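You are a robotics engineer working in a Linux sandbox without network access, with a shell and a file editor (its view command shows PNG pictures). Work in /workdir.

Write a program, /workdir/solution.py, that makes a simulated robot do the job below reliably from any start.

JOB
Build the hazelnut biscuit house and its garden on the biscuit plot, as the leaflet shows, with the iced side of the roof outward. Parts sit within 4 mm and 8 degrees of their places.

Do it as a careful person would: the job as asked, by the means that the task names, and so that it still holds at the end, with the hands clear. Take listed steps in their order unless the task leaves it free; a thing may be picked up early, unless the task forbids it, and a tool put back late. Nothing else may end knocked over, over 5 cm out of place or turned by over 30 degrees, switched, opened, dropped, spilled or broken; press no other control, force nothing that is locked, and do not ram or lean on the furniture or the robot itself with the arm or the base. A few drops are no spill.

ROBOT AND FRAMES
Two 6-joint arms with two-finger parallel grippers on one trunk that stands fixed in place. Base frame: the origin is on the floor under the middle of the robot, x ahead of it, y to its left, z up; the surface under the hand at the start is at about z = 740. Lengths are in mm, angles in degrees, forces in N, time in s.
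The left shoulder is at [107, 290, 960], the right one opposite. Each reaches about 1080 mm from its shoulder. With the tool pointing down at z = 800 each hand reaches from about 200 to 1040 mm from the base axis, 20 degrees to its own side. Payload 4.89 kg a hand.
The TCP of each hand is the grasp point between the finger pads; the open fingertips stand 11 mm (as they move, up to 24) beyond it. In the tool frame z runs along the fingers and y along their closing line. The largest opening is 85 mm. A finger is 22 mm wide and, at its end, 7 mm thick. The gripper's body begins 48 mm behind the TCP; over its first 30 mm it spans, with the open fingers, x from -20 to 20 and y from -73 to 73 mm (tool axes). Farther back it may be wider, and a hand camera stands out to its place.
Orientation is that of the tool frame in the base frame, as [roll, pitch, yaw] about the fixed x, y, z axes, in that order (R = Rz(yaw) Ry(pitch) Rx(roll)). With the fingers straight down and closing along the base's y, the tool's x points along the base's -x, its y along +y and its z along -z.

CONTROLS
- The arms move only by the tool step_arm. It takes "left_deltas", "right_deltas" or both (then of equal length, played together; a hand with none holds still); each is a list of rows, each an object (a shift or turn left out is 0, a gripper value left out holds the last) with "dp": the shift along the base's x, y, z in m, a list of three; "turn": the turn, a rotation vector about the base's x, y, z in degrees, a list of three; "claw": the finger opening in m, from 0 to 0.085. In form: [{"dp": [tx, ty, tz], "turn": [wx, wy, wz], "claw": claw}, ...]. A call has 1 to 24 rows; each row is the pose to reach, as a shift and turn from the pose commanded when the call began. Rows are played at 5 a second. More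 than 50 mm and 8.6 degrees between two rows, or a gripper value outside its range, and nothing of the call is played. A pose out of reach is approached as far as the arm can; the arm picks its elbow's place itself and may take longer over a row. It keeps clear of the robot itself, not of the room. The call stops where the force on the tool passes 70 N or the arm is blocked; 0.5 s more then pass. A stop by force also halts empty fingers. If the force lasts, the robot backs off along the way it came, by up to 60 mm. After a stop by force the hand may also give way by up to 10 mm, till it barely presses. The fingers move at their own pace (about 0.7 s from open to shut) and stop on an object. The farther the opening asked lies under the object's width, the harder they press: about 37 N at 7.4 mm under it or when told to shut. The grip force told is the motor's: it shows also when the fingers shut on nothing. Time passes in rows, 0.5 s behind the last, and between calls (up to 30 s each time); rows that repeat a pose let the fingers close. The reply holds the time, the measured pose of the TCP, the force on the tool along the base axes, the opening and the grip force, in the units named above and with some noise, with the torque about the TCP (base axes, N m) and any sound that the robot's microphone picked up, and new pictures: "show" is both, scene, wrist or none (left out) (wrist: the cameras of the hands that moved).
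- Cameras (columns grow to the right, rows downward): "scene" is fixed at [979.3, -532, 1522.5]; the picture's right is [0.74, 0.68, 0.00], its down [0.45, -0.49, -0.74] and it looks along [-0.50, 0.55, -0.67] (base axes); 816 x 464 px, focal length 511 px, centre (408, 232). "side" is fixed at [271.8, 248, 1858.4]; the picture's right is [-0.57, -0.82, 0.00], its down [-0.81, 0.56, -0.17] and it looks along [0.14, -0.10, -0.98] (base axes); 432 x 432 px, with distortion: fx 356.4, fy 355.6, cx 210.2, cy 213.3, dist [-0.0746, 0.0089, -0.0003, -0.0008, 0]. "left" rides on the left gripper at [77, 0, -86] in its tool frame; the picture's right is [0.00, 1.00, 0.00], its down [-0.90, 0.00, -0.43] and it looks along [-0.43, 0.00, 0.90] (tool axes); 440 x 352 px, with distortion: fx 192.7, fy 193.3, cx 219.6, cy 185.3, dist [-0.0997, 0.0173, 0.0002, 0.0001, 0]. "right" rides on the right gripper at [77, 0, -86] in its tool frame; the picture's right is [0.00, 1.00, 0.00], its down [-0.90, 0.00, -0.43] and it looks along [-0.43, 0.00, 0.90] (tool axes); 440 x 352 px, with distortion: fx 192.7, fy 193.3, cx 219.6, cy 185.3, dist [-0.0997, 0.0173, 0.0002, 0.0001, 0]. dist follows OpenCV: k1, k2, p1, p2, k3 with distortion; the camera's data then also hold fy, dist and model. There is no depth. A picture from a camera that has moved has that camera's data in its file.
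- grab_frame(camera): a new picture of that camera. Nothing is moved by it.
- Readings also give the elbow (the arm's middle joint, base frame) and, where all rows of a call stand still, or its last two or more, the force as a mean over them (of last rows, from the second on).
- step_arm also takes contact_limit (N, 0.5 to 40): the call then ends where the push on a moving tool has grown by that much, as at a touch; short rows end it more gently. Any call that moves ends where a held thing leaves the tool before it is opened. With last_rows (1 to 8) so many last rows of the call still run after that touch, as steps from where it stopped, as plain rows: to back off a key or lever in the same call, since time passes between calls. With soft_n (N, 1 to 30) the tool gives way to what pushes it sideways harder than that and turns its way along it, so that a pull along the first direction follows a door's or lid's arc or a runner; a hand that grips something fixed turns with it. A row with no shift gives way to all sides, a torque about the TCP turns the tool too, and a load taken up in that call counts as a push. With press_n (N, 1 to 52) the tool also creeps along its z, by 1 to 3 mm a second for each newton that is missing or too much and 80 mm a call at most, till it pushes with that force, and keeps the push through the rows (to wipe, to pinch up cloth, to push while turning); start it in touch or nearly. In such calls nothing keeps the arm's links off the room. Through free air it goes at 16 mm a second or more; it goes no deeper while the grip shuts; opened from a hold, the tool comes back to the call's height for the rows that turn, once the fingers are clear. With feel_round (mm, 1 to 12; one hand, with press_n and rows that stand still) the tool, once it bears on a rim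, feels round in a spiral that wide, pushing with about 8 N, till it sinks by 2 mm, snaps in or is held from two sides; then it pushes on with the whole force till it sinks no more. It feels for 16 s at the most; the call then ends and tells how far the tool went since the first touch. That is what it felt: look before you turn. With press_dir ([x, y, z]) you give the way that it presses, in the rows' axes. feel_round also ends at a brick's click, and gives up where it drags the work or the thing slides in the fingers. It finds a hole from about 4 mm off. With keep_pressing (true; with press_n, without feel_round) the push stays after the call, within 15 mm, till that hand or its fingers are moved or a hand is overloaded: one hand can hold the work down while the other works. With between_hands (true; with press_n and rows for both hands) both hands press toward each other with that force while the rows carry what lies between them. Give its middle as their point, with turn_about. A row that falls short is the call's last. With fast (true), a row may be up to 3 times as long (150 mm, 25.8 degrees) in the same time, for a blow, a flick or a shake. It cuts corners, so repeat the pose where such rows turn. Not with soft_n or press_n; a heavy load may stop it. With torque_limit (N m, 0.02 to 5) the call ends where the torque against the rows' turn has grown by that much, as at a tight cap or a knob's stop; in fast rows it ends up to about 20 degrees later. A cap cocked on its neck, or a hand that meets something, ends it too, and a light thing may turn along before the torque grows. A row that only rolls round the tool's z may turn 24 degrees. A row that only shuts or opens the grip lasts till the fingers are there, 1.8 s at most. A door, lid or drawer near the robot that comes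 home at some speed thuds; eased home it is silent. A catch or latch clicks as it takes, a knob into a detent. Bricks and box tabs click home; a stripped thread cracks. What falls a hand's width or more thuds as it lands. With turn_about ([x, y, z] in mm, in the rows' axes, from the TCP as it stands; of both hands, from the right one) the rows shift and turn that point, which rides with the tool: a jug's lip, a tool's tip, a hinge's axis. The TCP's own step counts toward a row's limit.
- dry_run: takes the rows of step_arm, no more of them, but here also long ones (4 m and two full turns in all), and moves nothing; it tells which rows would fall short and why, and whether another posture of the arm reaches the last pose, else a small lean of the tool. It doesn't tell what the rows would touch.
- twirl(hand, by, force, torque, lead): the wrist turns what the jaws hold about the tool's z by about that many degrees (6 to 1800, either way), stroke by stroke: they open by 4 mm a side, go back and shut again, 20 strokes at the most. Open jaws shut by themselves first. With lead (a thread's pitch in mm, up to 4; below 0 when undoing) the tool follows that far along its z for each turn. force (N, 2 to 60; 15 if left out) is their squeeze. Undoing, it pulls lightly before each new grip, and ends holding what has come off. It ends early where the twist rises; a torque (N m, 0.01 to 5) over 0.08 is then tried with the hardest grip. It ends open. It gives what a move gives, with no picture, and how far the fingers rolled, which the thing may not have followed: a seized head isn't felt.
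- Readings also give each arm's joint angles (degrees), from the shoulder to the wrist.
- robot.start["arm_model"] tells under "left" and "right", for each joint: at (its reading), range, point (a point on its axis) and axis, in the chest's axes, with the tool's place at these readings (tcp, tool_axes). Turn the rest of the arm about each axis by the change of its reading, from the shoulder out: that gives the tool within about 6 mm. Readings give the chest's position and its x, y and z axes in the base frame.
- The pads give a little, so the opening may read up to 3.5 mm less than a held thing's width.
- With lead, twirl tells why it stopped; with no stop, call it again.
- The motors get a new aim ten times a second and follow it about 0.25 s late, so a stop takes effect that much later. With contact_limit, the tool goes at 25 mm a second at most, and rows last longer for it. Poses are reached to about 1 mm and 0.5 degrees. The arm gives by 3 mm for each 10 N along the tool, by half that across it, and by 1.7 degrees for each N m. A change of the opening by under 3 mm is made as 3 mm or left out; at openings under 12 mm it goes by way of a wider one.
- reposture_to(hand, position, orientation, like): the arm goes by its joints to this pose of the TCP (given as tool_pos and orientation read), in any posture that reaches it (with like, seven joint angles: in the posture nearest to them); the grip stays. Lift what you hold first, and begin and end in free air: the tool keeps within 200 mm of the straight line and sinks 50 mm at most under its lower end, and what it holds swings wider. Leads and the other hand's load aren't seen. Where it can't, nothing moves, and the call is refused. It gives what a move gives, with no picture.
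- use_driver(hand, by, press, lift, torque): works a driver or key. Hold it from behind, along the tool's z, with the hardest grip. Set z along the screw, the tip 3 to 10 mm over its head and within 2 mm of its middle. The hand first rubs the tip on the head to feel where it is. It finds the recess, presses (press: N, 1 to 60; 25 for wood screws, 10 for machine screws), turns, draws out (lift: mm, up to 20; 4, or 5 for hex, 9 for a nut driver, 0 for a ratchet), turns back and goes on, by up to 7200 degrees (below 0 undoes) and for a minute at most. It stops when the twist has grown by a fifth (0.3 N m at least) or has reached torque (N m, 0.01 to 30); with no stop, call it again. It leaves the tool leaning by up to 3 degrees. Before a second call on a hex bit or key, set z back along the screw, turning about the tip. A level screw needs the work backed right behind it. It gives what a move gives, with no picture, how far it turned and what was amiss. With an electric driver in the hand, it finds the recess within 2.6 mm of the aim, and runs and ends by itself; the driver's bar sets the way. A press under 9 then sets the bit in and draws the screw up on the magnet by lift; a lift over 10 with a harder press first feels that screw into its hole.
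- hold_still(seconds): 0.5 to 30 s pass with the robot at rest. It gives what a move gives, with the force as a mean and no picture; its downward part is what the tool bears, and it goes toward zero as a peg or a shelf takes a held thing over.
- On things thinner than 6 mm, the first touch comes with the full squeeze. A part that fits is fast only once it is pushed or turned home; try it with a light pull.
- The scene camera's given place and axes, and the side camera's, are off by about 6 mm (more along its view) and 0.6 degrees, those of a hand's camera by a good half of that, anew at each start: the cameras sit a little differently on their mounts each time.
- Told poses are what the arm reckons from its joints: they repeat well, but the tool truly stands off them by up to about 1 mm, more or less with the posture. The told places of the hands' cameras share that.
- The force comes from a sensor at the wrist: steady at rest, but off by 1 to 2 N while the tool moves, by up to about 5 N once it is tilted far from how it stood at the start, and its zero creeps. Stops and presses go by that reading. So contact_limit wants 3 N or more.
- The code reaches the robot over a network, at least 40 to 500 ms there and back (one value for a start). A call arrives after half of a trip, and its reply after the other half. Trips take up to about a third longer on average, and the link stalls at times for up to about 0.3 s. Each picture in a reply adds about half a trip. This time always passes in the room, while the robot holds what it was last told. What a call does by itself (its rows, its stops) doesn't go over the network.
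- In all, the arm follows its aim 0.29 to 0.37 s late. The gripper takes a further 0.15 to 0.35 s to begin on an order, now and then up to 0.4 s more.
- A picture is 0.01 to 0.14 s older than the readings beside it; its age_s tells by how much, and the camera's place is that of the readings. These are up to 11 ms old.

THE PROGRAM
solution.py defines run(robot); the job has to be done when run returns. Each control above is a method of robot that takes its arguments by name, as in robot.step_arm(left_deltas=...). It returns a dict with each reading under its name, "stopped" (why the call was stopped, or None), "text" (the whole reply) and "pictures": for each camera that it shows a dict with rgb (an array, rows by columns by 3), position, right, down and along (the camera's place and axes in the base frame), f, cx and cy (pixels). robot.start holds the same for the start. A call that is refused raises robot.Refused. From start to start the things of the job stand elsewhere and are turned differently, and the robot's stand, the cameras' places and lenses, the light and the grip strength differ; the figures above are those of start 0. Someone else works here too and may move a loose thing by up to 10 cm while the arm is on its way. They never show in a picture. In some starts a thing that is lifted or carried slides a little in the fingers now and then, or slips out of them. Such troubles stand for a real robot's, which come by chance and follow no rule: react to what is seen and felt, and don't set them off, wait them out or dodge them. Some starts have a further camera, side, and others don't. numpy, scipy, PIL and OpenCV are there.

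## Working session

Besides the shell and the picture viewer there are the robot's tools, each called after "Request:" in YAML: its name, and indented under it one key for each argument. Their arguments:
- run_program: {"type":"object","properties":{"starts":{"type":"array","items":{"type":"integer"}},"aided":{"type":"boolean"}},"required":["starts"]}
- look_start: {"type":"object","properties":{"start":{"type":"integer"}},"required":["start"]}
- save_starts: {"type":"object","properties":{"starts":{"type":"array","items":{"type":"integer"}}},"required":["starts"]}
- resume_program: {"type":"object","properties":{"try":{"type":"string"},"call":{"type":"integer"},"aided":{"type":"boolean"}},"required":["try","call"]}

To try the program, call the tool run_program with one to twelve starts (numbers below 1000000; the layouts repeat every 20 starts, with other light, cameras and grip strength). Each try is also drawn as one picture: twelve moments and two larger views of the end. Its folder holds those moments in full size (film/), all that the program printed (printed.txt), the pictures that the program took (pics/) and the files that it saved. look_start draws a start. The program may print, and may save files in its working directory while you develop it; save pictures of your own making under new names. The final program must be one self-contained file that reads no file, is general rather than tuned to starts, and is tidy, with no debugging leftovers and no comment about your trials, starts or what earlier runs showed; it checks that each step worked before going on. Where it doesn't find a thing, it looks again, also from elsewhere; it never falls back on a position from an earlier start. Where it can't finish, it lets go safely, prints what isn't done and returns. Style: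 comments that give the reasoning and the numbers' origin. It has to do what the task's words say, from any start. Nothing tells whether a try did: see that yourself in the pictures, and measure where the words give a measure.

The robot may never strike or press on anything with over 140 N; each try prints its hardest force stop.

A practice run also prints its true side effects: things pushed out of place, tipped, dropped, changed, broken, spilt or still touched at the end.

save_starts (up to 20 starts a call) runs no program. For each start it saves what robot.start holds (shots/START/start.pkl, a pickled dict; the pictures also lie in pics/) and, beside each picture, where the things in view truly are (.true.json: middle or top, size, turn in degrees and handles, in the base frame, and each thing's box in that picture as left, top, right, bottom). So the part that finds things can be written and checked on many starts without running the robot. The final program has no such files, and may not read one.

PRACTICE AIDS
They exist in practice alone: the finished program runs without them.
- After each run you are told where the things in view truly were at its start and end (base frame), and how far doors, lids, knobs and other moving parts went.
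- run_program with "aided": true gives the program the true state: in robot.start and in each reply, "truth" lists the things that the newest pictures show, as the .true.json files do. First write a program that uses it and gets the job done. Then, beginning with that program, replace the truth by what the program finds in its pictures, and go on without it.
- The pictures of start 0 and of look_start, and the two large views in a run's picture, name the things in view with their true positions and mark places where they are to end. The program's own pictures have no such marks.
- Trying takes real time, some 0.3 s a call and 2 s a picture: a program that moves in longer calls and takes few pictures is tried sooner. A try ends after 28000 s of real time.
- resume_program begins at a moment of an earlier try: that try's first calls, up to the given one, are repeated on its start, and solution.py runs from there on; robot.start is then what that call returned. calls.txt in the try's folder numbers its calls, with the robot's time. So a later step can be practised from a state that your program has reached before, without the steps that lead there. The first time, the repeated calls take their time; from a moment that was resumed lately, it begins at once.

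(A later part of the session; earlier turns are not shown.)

View /workdir/v/m2.png

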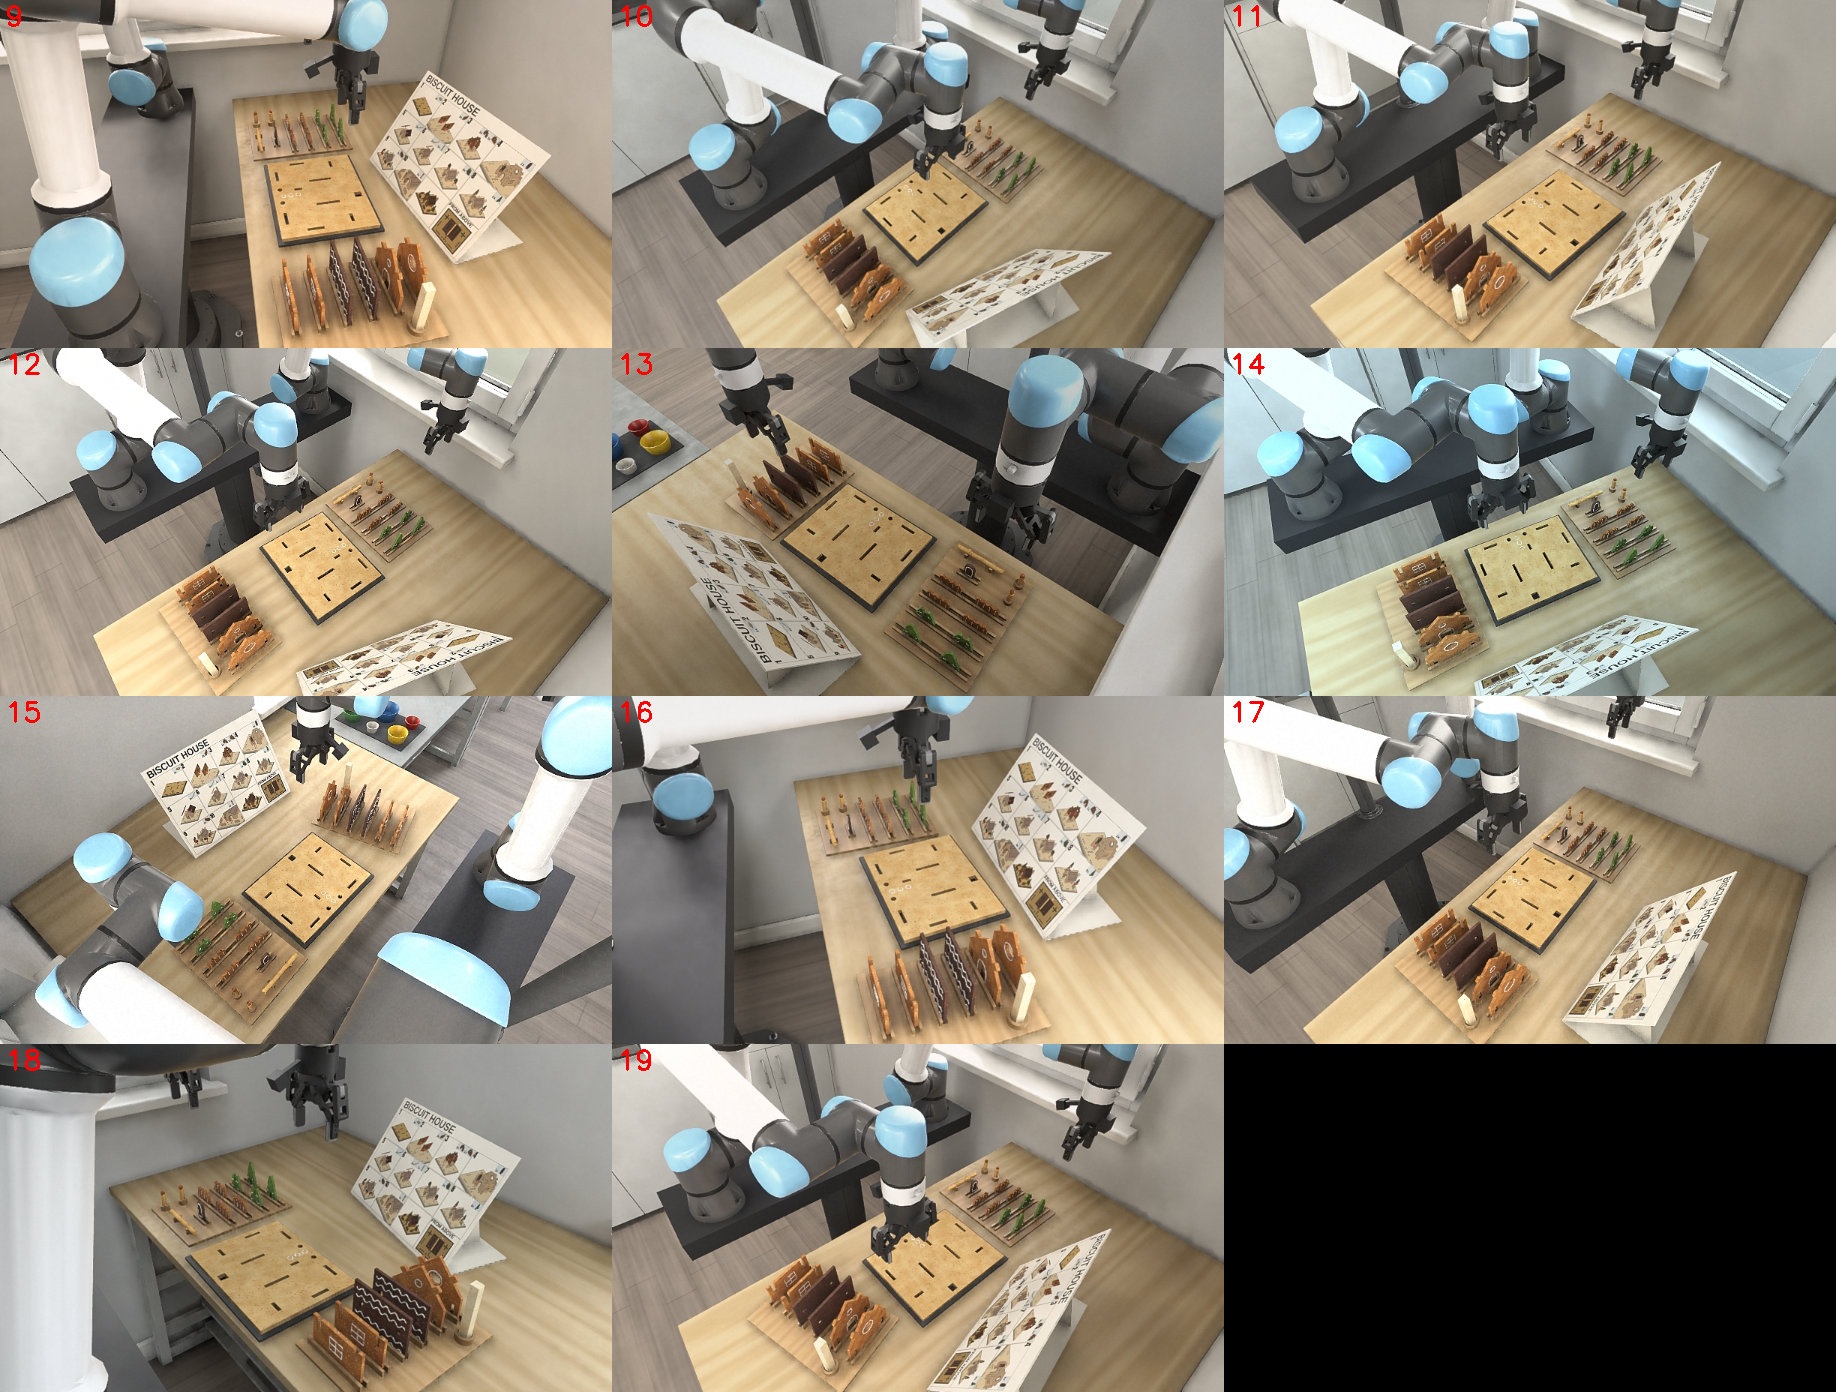

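```bash
cd /workdir; cat > dev/geo.py <<'E'
import numpy as np, cv2, pickle, json
def load(s):
    return pickle.load(open(f'/workdir/shots/{s}/start.pkl','rb'))
def K(p):
    return np.array([[p['f'],0,p['cx']],[0,p.get('fy',p['f']),p['cy']],[0,0,1.]]), np.array(p.get('dist',[0,0,0,0,0]),float)
def Rc(p): return np.array([p['right'],p['down'],p['along']],float)
def proj(p,X):
    X=np.asarray(X,float).reshape(-1,3)
    c=(X-np.array(p['position']))@Rc(p).T
    k,d=K(p)
    return cv2.projectPoints(c,np.zeros(3),np.zeros(3),k,d)[0].reshape(-1,2)
def ray(p,uv):
    k,d=K(p)
    n=cv2.undistortPointsIter(np.asarray(uv,float).reshape(-1,1,2),k,d,None,None,(3,50,1e-9)).reshape(-1,2) if hasattr(cv2,'undistortPointsIter') else cv2.undistortPoints(np.asarray(uv,float).reshape(-1,1,2),k,d).reshape(-1,2)
    v=np.c_[n,np.ones(len(n))]@Rc(p)
    return v/np.linalg.norm(v,axis=1)[:,None]
def onz(p,uv,z):
    v=ray(p,uv); o=np.array(p['position'])
    return o+v*((z-o[2])/v[:,2])[:,None]
def tri(obs):
    A=np.zeros((3,3));b=np.zeros(3)
    for p,uv in obs:
        v=ray(p,uv)[0];M=np.eye(3)-np.outer(v,v);A+=M;b+=M@np.array(p['position'])
    return np.linalg.solve(A,b)
def loadpic(path):
    p=json.load(open(path.replace('.png','.json')))
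    p['rgb']=cv2.imread(path)[:,:,::-1].copy()
    return p
E
python3 - <<'E'
import sys; sys.path.insert(0,'/workdir/dev')
from geo import *
print(cv2.__version__)
d=load(1)
P=d['pictures']
ims=[cv2.resize(P[k]['rgb'][:,:,::-1],None,fx=1.5,fy=1.5,interpolation=cv2.INTER_CUBIC) for k in ['scene','side']]
H=max(i.shape[0] for i in ims)
cv2.imwrite('/workdir/v/a.png',np.hstack([np.pad(i,((0,H-i.shape[0]),(0,0),(0,0))) for i in ims]))
E
```

```text
4.12.0
```

View /workdir/v/a.png

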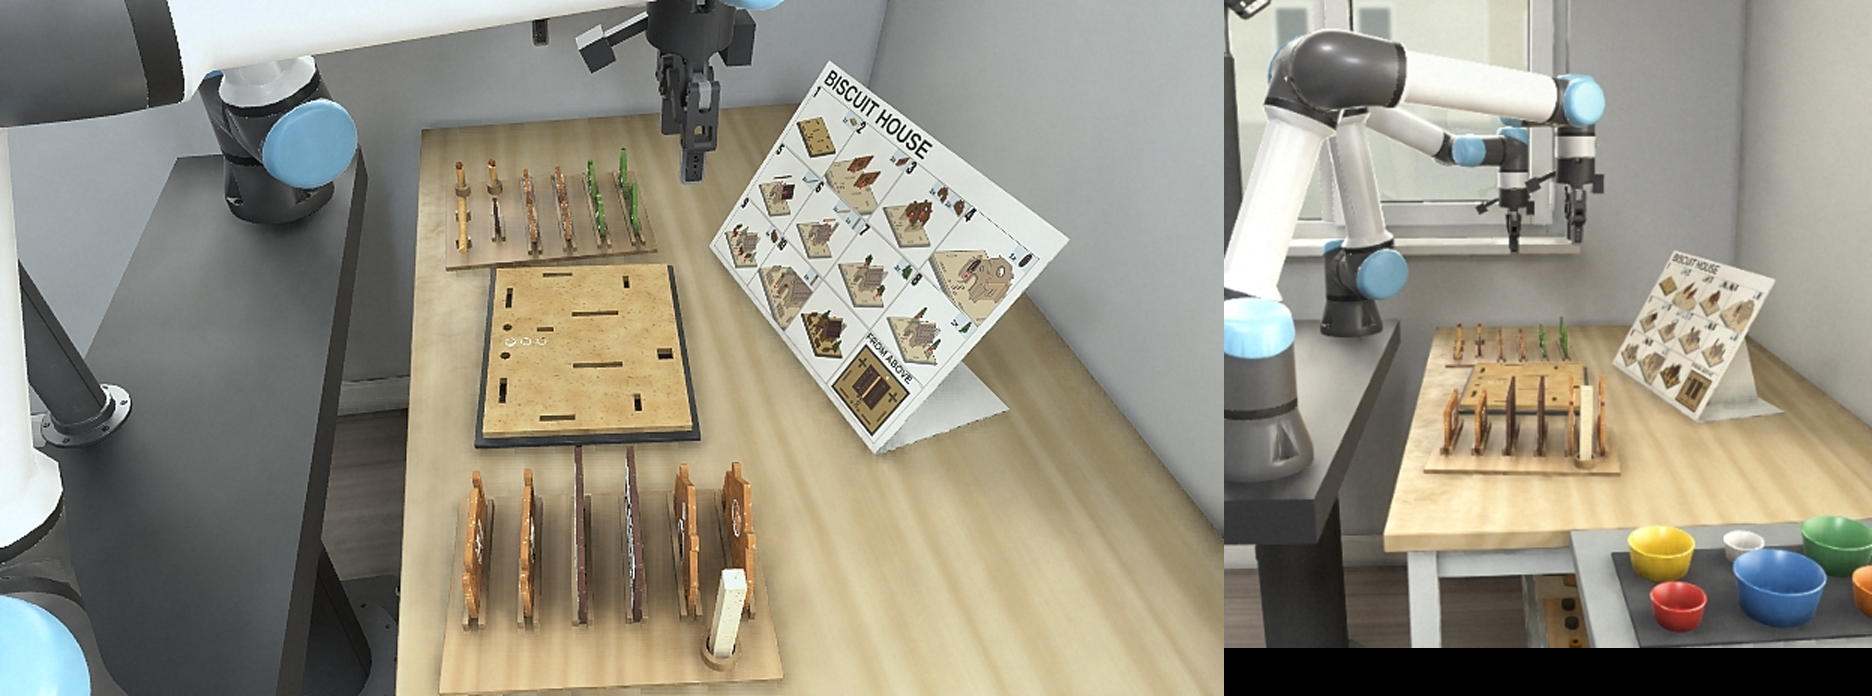

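```bash
cd /workdir; python3 - <<'E'
import sys; sys.path.insert(0,'/workdir/dev')
from geo import *
d=load(1)
P=d['pictures']
sc=np.array([[829,60],[1070,239],[877,452],[709,246]])/1.5
si=(np.array([[1674,250],[1775,276],[1698,419],[1612,371]])-[1224,0])/1.5
X=np.array([tri([(P['scene'],a),(P['side'],b)]) for a,b in zip(sc,si)])
print(X.round()); print(np.linalg.norm(np.roll(X,1,0)-X,axis=1))
n=np.cross(X[3]-X[0],X[1]-X[0]);print(n/np.linalg.norm(n))
print(onz(P['scene'],sc[2:],740))
E
```

```text
[[ 841.  349.  993.]
 [ 930.  -89. 1002.]
 [ 786. -120.  736.]
 [ 697.  343.  699.]]
[327.25610862 447.67359689 304.14247805 472.95407796]
[-0.88385061 -0.17062067  0.43554183]
[[ 780.68374226 -123.60031435  740.        ]
 [ 679.79300703  288.97501061  740.        ]]
```

```bash
cd /workdir; cat > dev/lib.py <<'E'
import numpy as np, cv2, pickle, json
from scipy.spatial.transform import Rotation as Rot
def Rm(rpy): return Rot.from_euler('xyz',rpy,degrees=True).as_matrix()
def rz(a): return Rot.from_euler('z',a,degrees=True).as_matrix()
def ry(a): return Rot.from_euler('y',a,degrees=True).as_matrix()
def rx(a): return Rot.from_euler('x',a,degrees=True).as_matrix()
DOWN=np.diag([-1.,1,-1])
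CAMP=np.array([77.,0,-86])
CAMR=np.array([[0,1,0],[-.9026,0,-.4306],[-.4306,0,.9026]])  # rows right,down,along in tool
class Bot:
    def __init__(s,robot):
        s.r=robot; s.last=robot.start; s.n=0; s.log=[]
    def pose(s,h):
        return np.array(s.last[h+'_tool_pos'],float),Rm(s.last[h+'_orientation'])
    def go(s,h,p=None,R=None,claw=None,step=40,ang=8,hold=0,**kw):
        p0,R0=s.pose(h)
        if p is None: p=p0
        if R is None: R=R0
        for _ in range(10):
            p0,R0=s.pose(h)
            d=np.array(p,float)-p0; w=Rot.from_matrix(R@R0.T).as_rotvec(degrees=True)
            n=int(max(1,np.ceil(np.linalg.norm(d)/step),np.ceil(np.linalg.norm(w)/ang)))
            rows=[]
            for i in list(range(1,n+1))+[n]*hold:
                r={'dp':list(d*i/n/1000),'turn':list(w*i/n)}
                if claw is not None: r['claw']=claw/1000
                rows.append(r)
            s.last=s.r.step_arm(**{h+'_deltas':rows[:24]},**kw)
            if s.last['stopped']: print('stopped',s.last['stopped']); break
            if len(rows)<=24: break
        return s.last
    def snap(s,cam,name=None):
        r=s.r.grab_frame(camera=cam)
        p=r['pictures'][cam]
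        p=dict(p); p['reading']={k:v for k,v in s.last.items() if k not in('pictures','arm_model','text')}
        if 'truth' in r: p['truth']=r['truth']
        if name: pickle.dump(p,open(name+'.pkl','wb'))
        return p
    def look(s,h,R,target,dist,up=0,**kw):
        # put target at 'up' degrees over the camera's axis
        a=np.radians(up); v=R@(CAMR[2]*np.cos(a)-CAMR[1]*np.sin(a))
        return s.go(h,np.array(target)-v*dist-R@CAMP,R,**kw)
E
cat > solution.py <<'E'
import sys, os
exec(open('/workdir/dev/lib.py').read())
def run(robot):
    print(os.getcwd(), os.listdir('.'))
    b=Bot(robot)
    BL=np.array([680,289,740.]);BR=np.array([781,-124,740.])
    u=(BR-BL)/np.linalg.norm(BR-BL); f=np.cross([0,0,1],u); up=f*0.5+np.array([0,0,.866])
    yaw=np.degrees(np.arctan2(f[1],f[0]))
    b.go('left',[400,600,1050])
    h='right'
    for r,hh in enumerate([215,130,45]):
        R=rz(yaw)@ry([-42,-42,-30][r])@DOWN
        for c in range(4):
            t=BL+u*(58+103*(c if r%2 else 3-c))+up*hh
            b.look(h,R,t,[160,160,170][r],up=[12,12,2][r])
            b.snap(h,f'leaf_{r}_{c if r%2 else 3-c}')
            print(b.last['text'])
E
```

```text
(no output)
```

Request:
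run_program:
  starts: [1]

```text
start 1: the program ran to its end; ended at 20 s after 25 calls; force stops 0; side effects: none; picture: runs/002_start1/film.png
truly, at the start (base frame, mm): biscuit plot middle [471.0, 86.0, 750.0], turned -96.0 degrees; biscuit wall middle [328.0, -214.0, 785.0], turned -96.0 degrees; window gable middle [582.0, -240.0, 808.0], turned -96.0 degrees; roof panel middle [480.0, -230.0, 796.0], turned 61.0 degrees; fir tree foot middle [525.0, 435.0, 775.0], turned -90.0 degrees; fir tree crown middle [576.0, 435.0, 786.0], turned -90.0 degrees; gate post middle [372.0, 465.0, 776.0], turned -90.0 degrees; biscuit wall middle [379.0, -219.0, 785.0], turned -96.0 degrees; doorway gable middle [531.0, -235.0, 808.0], turned -96.0 degrees; roof panel middle [430.0, -225.0, 796.0], turned 61.0 degrees; fir tree foot middle [525.0, 335.0, 775.0], turned -90.0 degrees; fir tree crown middle [576.0, 335.0, 786.0], turned -90.0 degrees; gate post middle [321.0, 465.0, 776.0], turned -90.0 degrees; biscuit fence middle [474.0, 435.0, 768.0], turned -90.0 degrees; biscuit fence middle [474.0, 335.0, 768.0], turned -90.0 degrees; biscuit fence middle [423.0, 435.0, 768.0], turned -90.0 degrees
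truly, at the end (base frame, mm): biscuit plot middle [471.0, 86.0, 750.0], turned -96.0 degrees; biscuit wall middle [328.0, -214.0, 785.0], turned -96.0 degrees; window gable middle [582.0, -240.0, 808.0], turned -96.0 degrees; roof panel middle [480.0, -230.0, 796.0], turned 61.0 degrees; fir tree foot middle [525.0, 435.0, 775.0], turned -90.0 degrees; fir tree crown middle [576.0, 435.0, 786.0], turned -90.0 degrees; gate post middle [372.0, 465.0, 776.0], turned -90.0 degrees; biscuit wall middle [379.0, -219.0, 785.0], turned -96.0 degrees; doorway gable middle [531.0, -235.0, 808.0], turned -96.0 degrees; roof panel middle [430.0, -225.0, 796.0], turned 61.0 degrees; fir tree foot middle [525.0, 335.0, 775.0], turned -90.0 degrees; fir tree crown middle [576.0, 335.0, 786.0], turned -90.0 degrees; gate post middle [321.0, 465.0, 776.0], turned -90.0 degrees; biscuit fence middle [474.0, 435.0, 768.0], turned -90.0 degrees; biscuit fence middle [474.0, 335.0, 768.0], turned -90.0 degrees; biscuit fence middle [423.0, 435.0, 768.0], turned -90.0 degrees
 1275.1]
right joints allow a turn about the tool's z of: [170.0, -170.0]
chest position: [0.1, 0.1, 959.9]
chest axes: [[1.0, 0.0, 0.0], [0.0, 1.0, 0.0], [0.0, 0.0, 1.0]]
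clock: 17.0
left_tool_pos: [399.7, 600.2, 1050.1]
left_orientation: [-179.9, 0.0, -179.9]
left_force: [0.6, 0.1, 0.1]
left_ft_torque: [0.0, 0.07, 0.01]
left_gripper_width: 85.1
left_gripper_force: 0.1
left_joint angles: [-48.4, -17.0, 0.0, 117.9, 100.9, 89.9, -48.3]
left_elbow: [-17.1, 322.1, 1366.1]
right_tool_pos: [738.9, 31.4, 844.7]
right_orientation: [-179.7, 30.0, -166.0]
right_force: [0.1, -0.1, 1.0]
right_ft_torque: [-0.01, 0.06, 0.01]
right_gripper_width: 85.1
right_gripper_force: 0.0
right_joint angles: [26.0, 45.5, 0.0, 84.6, 159.5, 96.3, 10.5]
right_elbow: [329.0, -281.1, 1258.1]
right joints allow a turn about the tool's z of: [160.0, -180.0]
chest position: [0.1, 0.2, 959.9]
chest axes: [[1.0, 0.0001, 0.0], [-0.0001, 1.0, 0.0], [0.0, 0.0, 1.0]]
clock: 18.5
left_tool_pos: [399.6, 600.3, 1050.1]
left_orientation: [-179.9, 0.0, -179.9]
left_force: [0.1, 0.3, -0.2]
left_ft_torque: [-0.03, 0.01, 0.0]
left_gripper_width: 85.1
left_gripper_force: 0.0
left_joint angles: [-48.4, -17.0, 0.0, 117.9, 100.9, 89.9, -48.3]
left_elbow: [-17.1, 322.1, 1366.1]
right_tool_pos: [713.4, 132.3, 843.7]
right_orientation: [-179.9, 29.9, -166.5]
right_force: [-0.4, 0.5, -0.2]
right_ft_torque: [-0.08, -0.07, -0.03]
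right_gripper_width: 85.1
right_gripper_force: 0.1
right_joint angles: [34.1, 50.5, 0.0, 74.4, 153.2, 100.2, 18.1]
right_elbow: [328.0, -230.0, 1229.9]
right joints allow a turn about the tool's z of: [150.0, -190.0]
chest position: [-0.0, 0.2, 959.9]
chest axes: [[1.0, 0.0001, 0.0001], [-0.0001, 1.0, -0.0001], [-0.0001, 0.0001, 1.0]]
clock: 20.0
left_tool_pos: [399.7, 600.2, 1050.1]
left_orientation: [-179.9, 0.0, -179.9]
left_force: [0.1, 0.1, 0.1]
left_ft_torque: [0.0, 0.01, 0.0]
left_gripper_width: 85.1
left_gripper_force: 0.0
left_joint angles: [-48.4, -17.0, 0.0, 117.9, 100.9, 89.9, -48.3]
left_elbow: [-18.1, 321.7, 1365.9]
right_tool_pos: [689.6, 230.6, 843.7]
right_orientation: [179.6, 30.0, -166.3]
right_force: [0.1, -0.3, 1.6]
right_ft_torque: [0.01, 0.1, 0.03]
right_gripper_width: 85.1
right_gripper_force: 0.2
right_joint angles: [40.8, 57.3, 0.0, 60.4, 145.0, 102.8, 24.0]
right_elbow: [326.0, -181.0, 1189.9]
right joints allow a turn about the tool's z of: [150.0, -200.0]
chest position: [-0.0, 0.2, 959.9]
chest axes: [[1.0, 0.0001, 0.0], [-0.0001, 1.0, 0.0], [0.0, 0.0, 1.0]]
```

```bash
cd /workdir; ls -R runs | head -80; head -5 runs/002_start1/printed.txt; cat runs/002_start1/calls.txt | head
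```

```text
runs:
002_start1

runs/002_start1:
calls.txt
film
film.png
leaf_0_0.pkl
leaf_0_1.pkl
leaf_0_2.pkl
leaf_0_3.pkl
leaf_1_0.pkl
leaf_1_1.pkl
leaf_1_2.pkl
leaf_1_3.pkl
leaf_2_0.pkl
leaf_2_1.pkl
leaf_2_2.pkl
leaf_2_3.pkl
pics
printed.txt
solution.py

runs/002_start1/film:
00_0s.png
01_0s.png
02_5s.png
03_5s.png
04_5s.png
05_11s.png
06_11s.png
07_17s.png
08_17s.png
09_17s.png
10_20s.png
11_20s.png

runs/002_start1/pics:
000_left.json
000_left.png
000_right.json
000_right.png
000_scene.json
000_scene.png
000_side.json
000_side.png
003_right.json
003_right.png
006_right.json
006_right.png
008_right.json
008_right.png
010_right.json
010_right.png
012_right.json
012_right.png
015_right.json
015_right.png
017_right.json
017_right.png
019_right.json
019_right.png
021_right.json
021_right.png
024_right.json
024_right.png
026_right.json
026_right.png
028_right.json
028_right.png
/workdir/runs/002_start1 ['.link', 'solution.py', 'printed.txt', 'pics']
clock: 3.7
left_tool_pos: [400.2, 600.1, 1050.2]
left_orientation: [-179.9, 0.0, -179.9]
left_force: [-0.1, 0.6, -0.2]
1 1.4 s step_arm
2 3.7 s step_arm
3 3.8 s grab_frame
4 5.2 s step_arm
5 5.3 s grab_frame
6 6.7 s step_arm
7 6.7 s grab_frame
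8 8.1 s step_arm
9 8.2 s grab_frame
10 9.6 s step_arm
```

View /workdir/runs/002_start1/film.png

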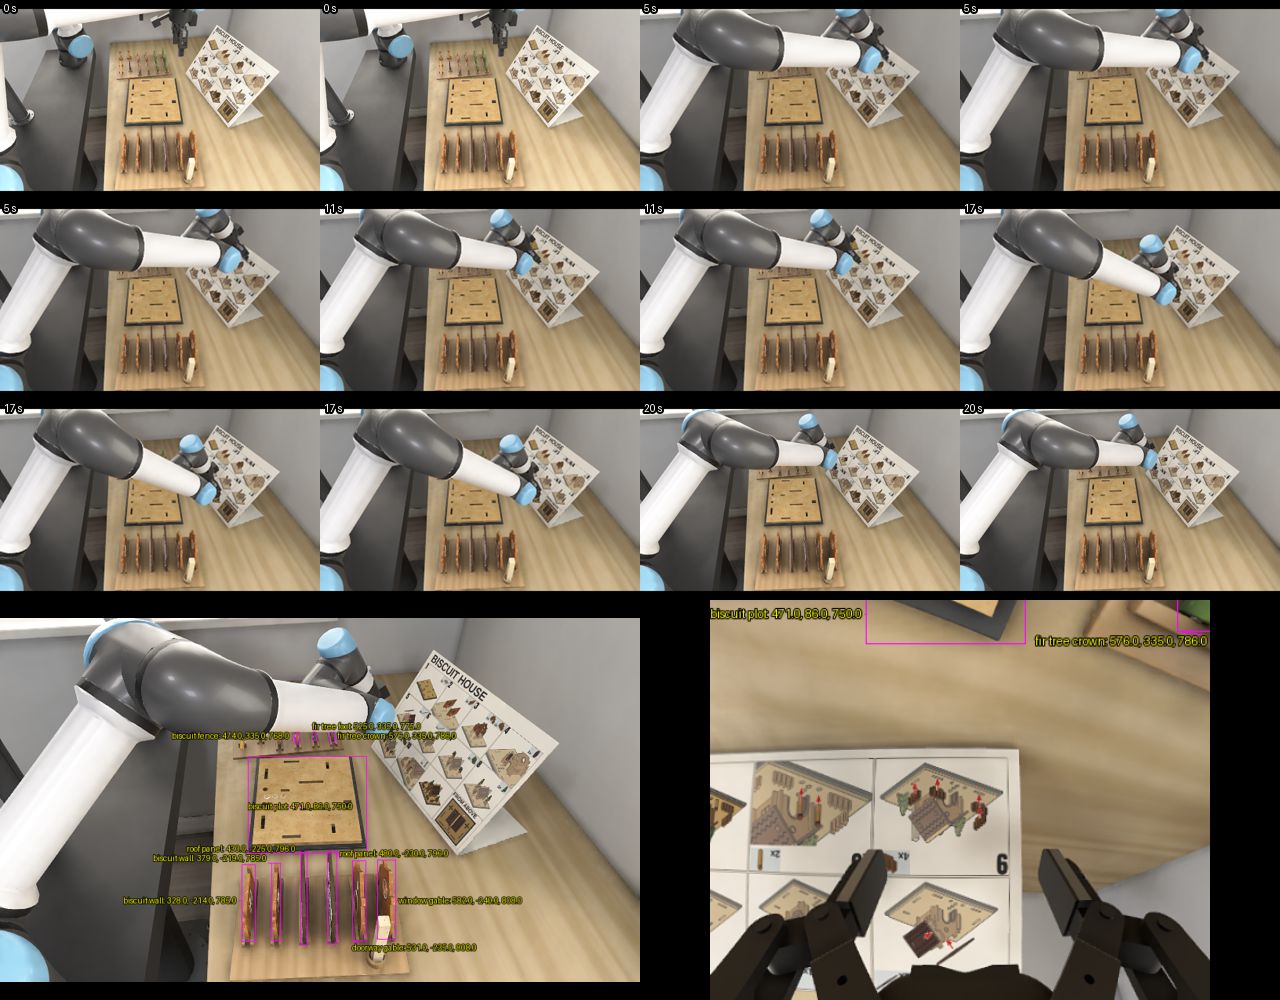

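```bash
cd /workdir; cat > dev/leaf.py <<'E'
import sys; sys.path.insert(0,'/workdir/dev')
from geo import *
BL=np.array([680,289,740.]);BR=np.array([781,-124,740.])
u=(BR-BL)/np.linalg.norm(BR-BL); f=np.cross([0,0,1],u); up=f*0.5+np.array([0,0,.866])
S=5
for r,hh in enumerate([215,130,45]):
    row=[]
    for c in range(4):
        p=pickle.load(open(f'runs/002_start1/leaf_{r}_{c}.pkl','rb'))
        a,b=np.meshgrid(np.arange(-65,65,1/S),np.arange(55,-55,-1/S))
        X=BL+u*(58+103*c+a[...,None])+up*(hh+b[...,None])
        m=proj(p,X).reshape(*a.shape,2).astype(np.float32)
        row.append(cv2.remap(p['rgb'][:,:,::-1],m[...,0],m[...,1],cv2.INTER_LANCZOS4))
    cv2.imwrite(f'v/leaf{r}.png',np.vstack([np.hstack(row[:2]),np.hstack(row[2:])]))
E
python3 dev/leaf.py
```

```text
(no output)
```

View /workdir/v/leaf0.png

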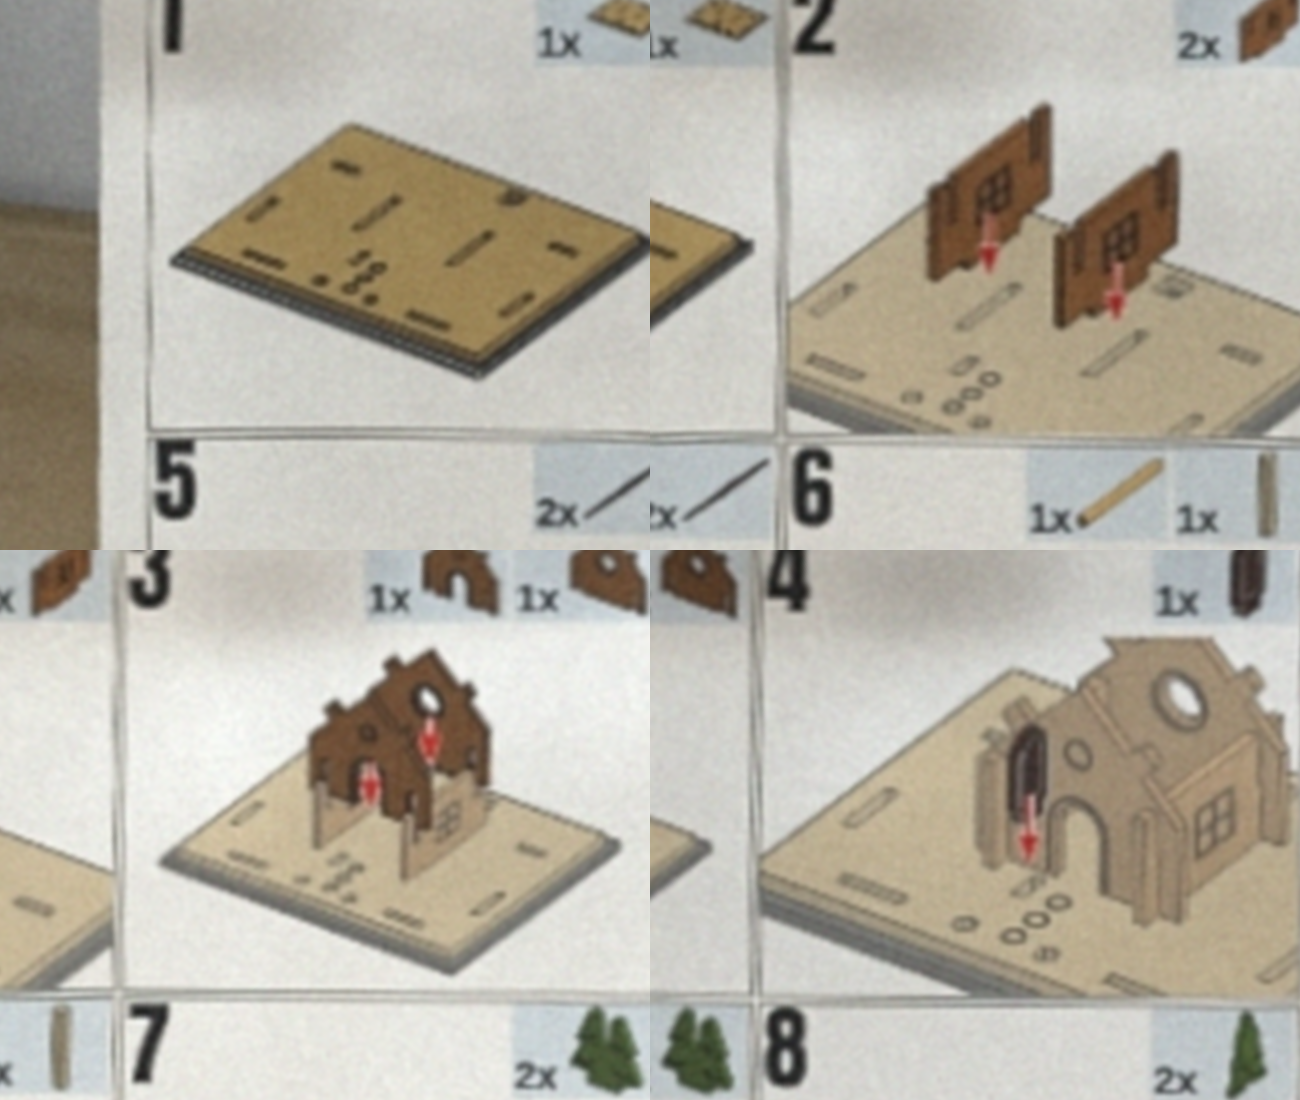

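View /workdir/v/leaf1.png

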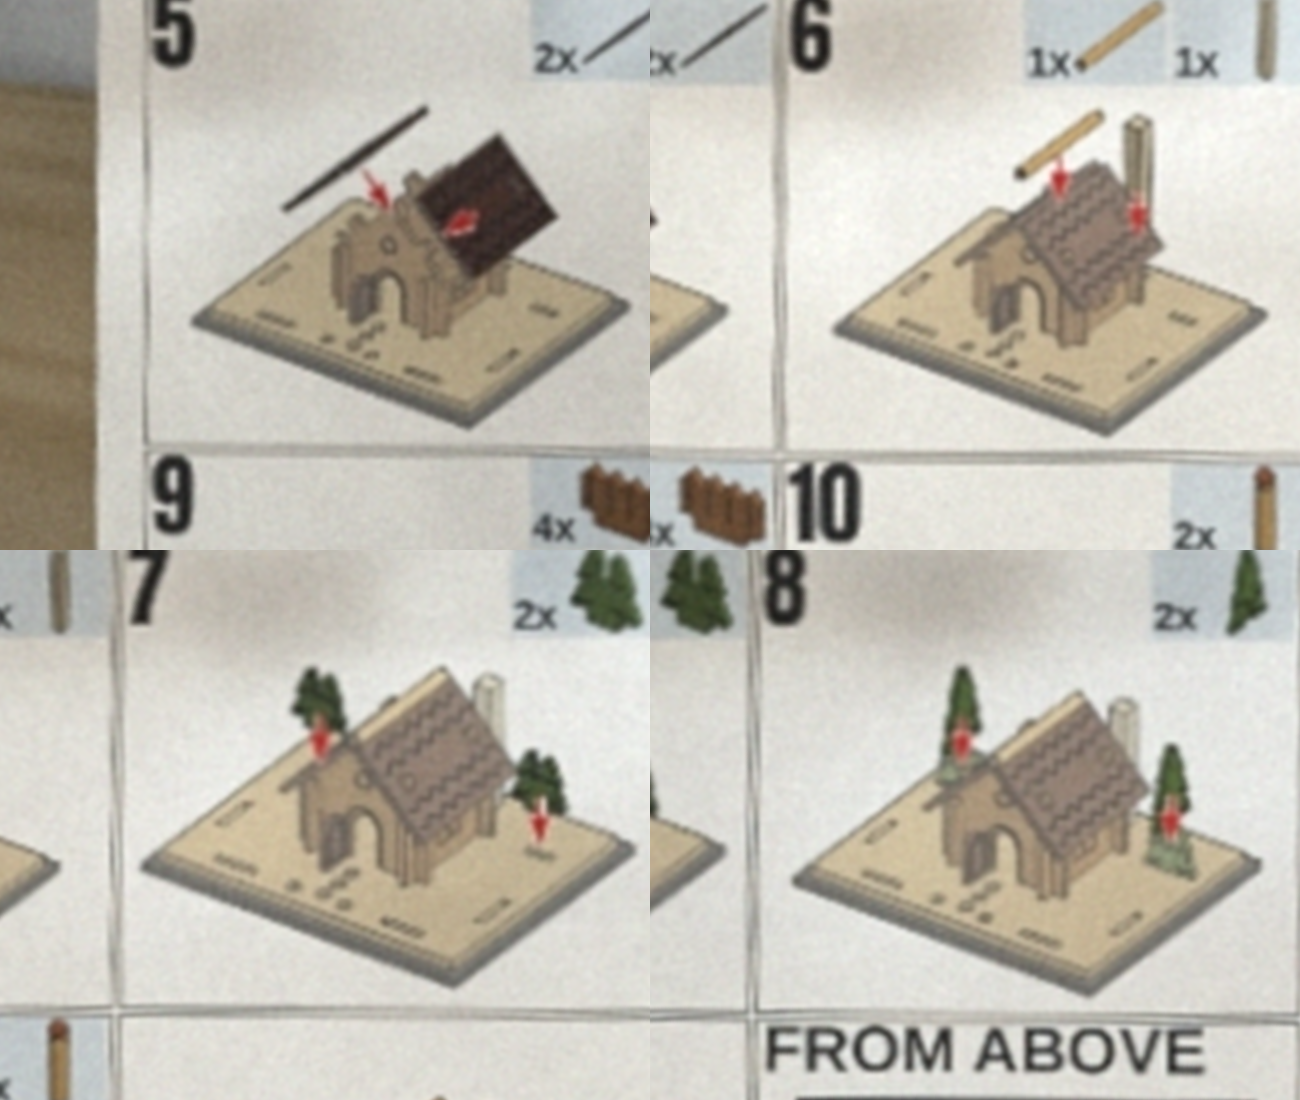

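View /workdir/v/leaf2.png

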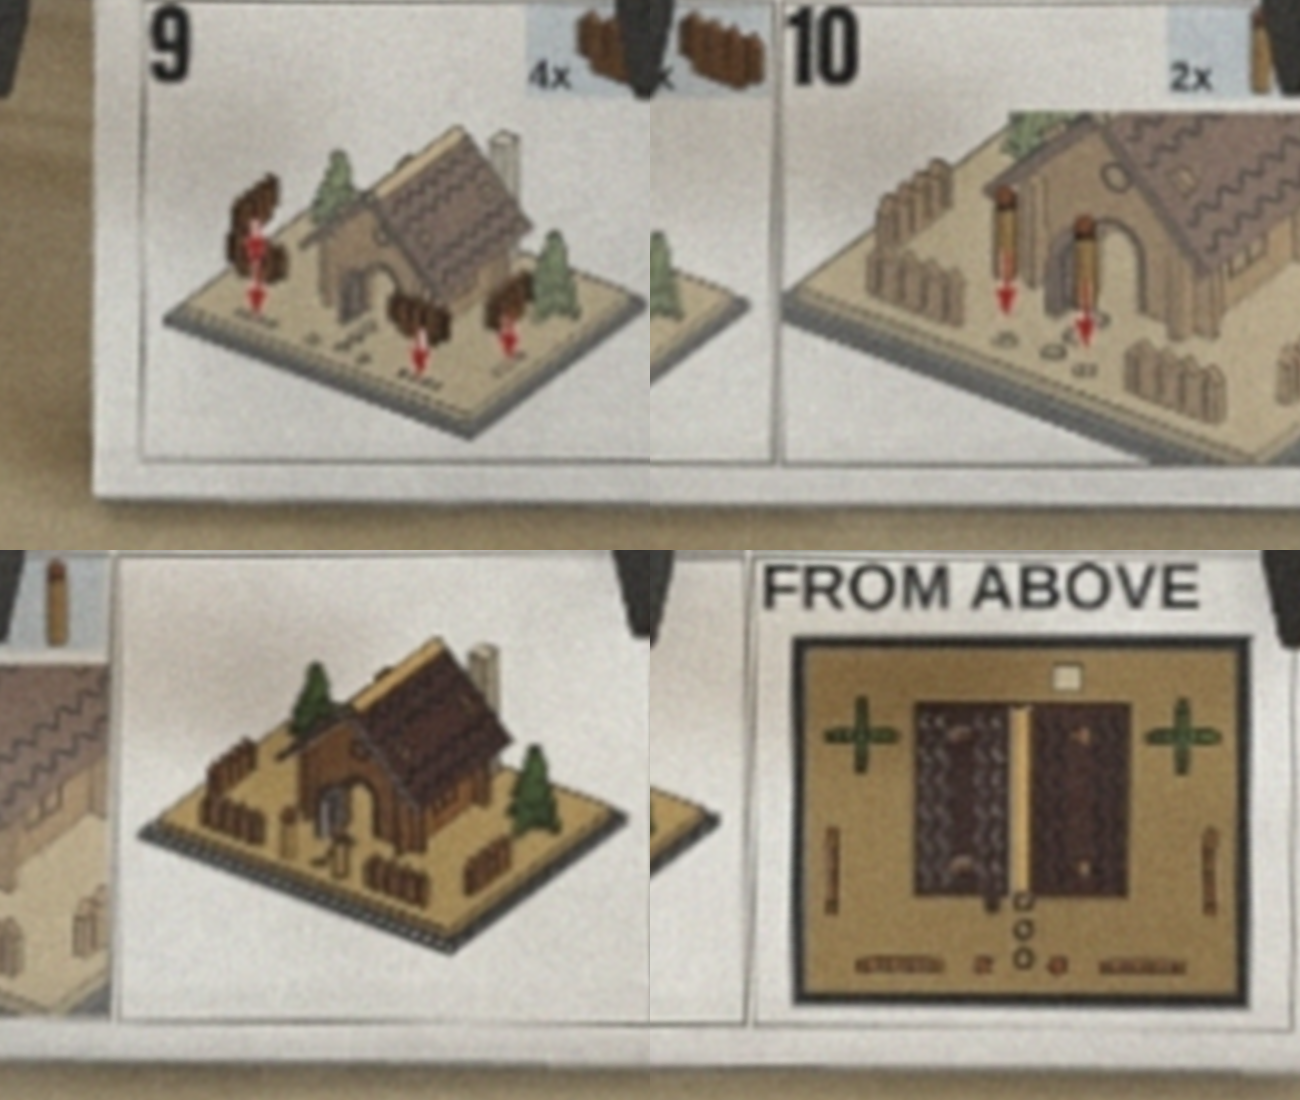

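```bash
cd /workdir; cat > solution.py <<'E'
import sys, os
exec(open('/workdir/dev/lib.py').read())
def run(robot):
    b=Bot(robot)
    b.go('left',[400,600,1050])
    h='right'
    c=np.array([471,86,760.])
    k=0
    for yaw,dist,up in [(0,260,22),(-50,260,22),(-90,260,22),(-140,260,22),(-90,200,22),(0,200,22),(50,260,22),(90,260,22),(140,260,22),(90,330,22),(0,330,22)]:
        b.look(h,rz(yaw)@DOWN,c,dist,up=up,hold=2); b.snap(h,f'plot_{k}'); k+=1
    for dx,dy in [(-60,-80),(-60,80),(60,80),(60,-80)]:
        b.look(h,DOWN,c+[dx,dy,0],150,up=20,hold=2); b.snap(h,f'plot_{k}'); k+=1
    b.go(h,[500,0,1000],DOWN)
    k=0
    c=np.array([455,-227,800.])
    for yaw,tilt,dist,dx in [(0,0,250,0),(0,-30,250,-60),(0,-30,250,60),(0,35,250,-60),(0,35,250,60),(-60,0,250,0),(-96,0,250,0),(-96,0,200,-70),(-96,0,200,70),(-96,-30,250,0),(0,0,250,0),(84,0,250,0),(84,-30,250,0)]:
        b.look(h,rz(yaw)@ry(tilt)@DOWN,c+[dx,0,0],dist,up=15,hold=2); b.snap(h,f'rackA_{k}'); k+=1
    b.go(h,[450,-300,1050],DOWN)
    h='left';k=0
    c=np.array([450,385,770.])
    for yaw,tilt,dist,dx in [(0,0,250,0),(0,-25,200,-90),(0,-25,200,0),(0,-25,200,90),(0,35,200,90),(0,35,200,0),(0,35,200,-90),(-90,0,250,0),(-90,0,170,-70),(-90,0,170,70),(0,0,250,0),(90,0,250,0)]:
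        b.look(h,rz(yaw)@ry(tilt)@DOWN,c+[dx,0,0],dist,up=15,hold=2); b.snap(h,f'rackB_{k}'); k+=1
E
cat > dev/mont.py <<'E'
import sys,pickle,cv2,numpy as np
def mont(ims,cols,sc=1,out='/workdir/v/a.png'):
    ims=[cv2.resize(i,None,fx=sc,fy=sc,interpolation=cv2.INTER_CUBIC) if sc!=1 else i for i in ims]
    H=max(i.shape[0] for i in ims);W=max(i.shape[1] for i in ims)
    ims=[np.pad(i,((0,H-i.shape[0]),(0,W-i.shape[1]),(0,0))) for i in ims]
    while len(ims)%cols: ims.append(ims[0]*0)
    cv2.imwrite(out,np.vstack([np.hstack(ims[i:i+cols]) for i in range(0,len(ims),cols)]))
if __name__=='__main__':
    ims=[]
    for f in sys.argv[4:]:
        im=pickle.load(open(f,'rb'))['rgb'][:,:,::-1].copy() if f.endswith('pkl') else cv2.imread(f)
        cv2.putText(im,f.split('/')[-1][:-4],(3,im.shape[0]-5),0,0.45,(0,255,255),1)
        ims.append(im)
    mont(ims,int(sys.argv[2]),float(sys.argv[3]),'/workdir/v/'+sys.argv[1]+'.png')
E
```

```text
(no output)
```

Request:
run_program:
  starts: [1]
  aided: true

```text
start 1: the program ran to its end; ended at 107 s after 83 calls; force stops 0; side effects: none; picture: runs/003_start1/film.png
truly, at the start (base frame, mm): biscuit plot middle [471.0, 86.0, 750.0], turned -96.0 degrees; biscuit wall middle [328.0, -214.0, 785.0], turned -96.0 degrees; window gable middle [582.0, -240.0, 808.0], turned -96.0 degrees; roof panel middle [480.0, -230.0, 796.0], turned 61.0 degrees; fir tree foot middle [525.0, 435.0, 775.0], turned -90.0 degrees; fir tree crown middle [576.0, 435.0, 786.0], turned -90.0 degrees; gate post middle [372.0, 465.0, 776.0], turned -90.0 degrees; biscuit wall middle [379.0, -219.0, 785.0], turned -96.0 degrees; doorway gable middle [531.0, -235.0, 808.0], turned -96.0 degrees; roof panel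 middle [430.0, -225.0, 796.0], turned 61.0 degrees; fir tree foot middle [525.0, 335.0, 775.0], turned -90.0 degrees; fir tree crown middle [576.0, 335.0, 786.0], turned -90.0 degrees; gate post middle [321.0, 465.0, 776.0], turned -90.0 degrees; biscuit fence middle [474.0, 435.0, 768.0], turned -90.0 degrees; biscuit fence middle [474.0, 335.0, 768.0], turned -90.0 degrees; biscuit fence middle [423.0, 435.0, 768.0], turned -90.0 degrees
truly, at the end (base frame, mm): biscuit plot middle [471.0, 86.0, 750.0], turned -96.0 degrees; biscuit wall middle [328.0, -214.0, 785.0], turned -96.0 degrees; window gable middle [582.0, -240.0, 808.0], turned -96.0 degrees; roof panel middle [480.0, -230.0, 796.0], turned 61.0 degrees; fir tree foot middle [523.0, 435.0, 775.0], turned -90.0 degrees; fir tree crown middle [581.0, 435.0, 786.0], turned -90.0 degrees; gate post middle [370.0, 465.0, 776.0], turned -90.0 degrees; biscuit wall middle [379.0, -219.0, 785.0], turned -96.0 degrees; doorway gable middle [531.0, -235.0, 808.0], turned -96.0 degrees; roof panel middle [430.0, -225.0, 796.0], turned 61.0 degrees; fir tree foot middle [523.0, 335.0, 775.0], turned -90.0 degrees; fir tree crown middle [567.0, 335.0, 786.0], turned -90.0 degrees; gate post middle [319.0, 465.0, 776.0], turned -90.0 degrees; biscuit fence middle [472.0, 435.0, 768.0], turned -90.0 degrees; biscuit fence middle [472.0, 335.0, 768.0], turned -90.0 degrees; biscuit fence middle [421.0, 435.0, 768.0], turned -90.0 degrees
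```

```bash
cd /workdir/runs/003_start1; python3 ../../dev/mont.py a 4 1 plot_{0..14}.pkl; python3 ../../dev/mont.py b 4 1 rackA_{0..12}.pkl; python3 ../../dev/mont.py c 4 1 rackB_{0..11}.pkl; cat printed.txt
```

```text
(no output)
```

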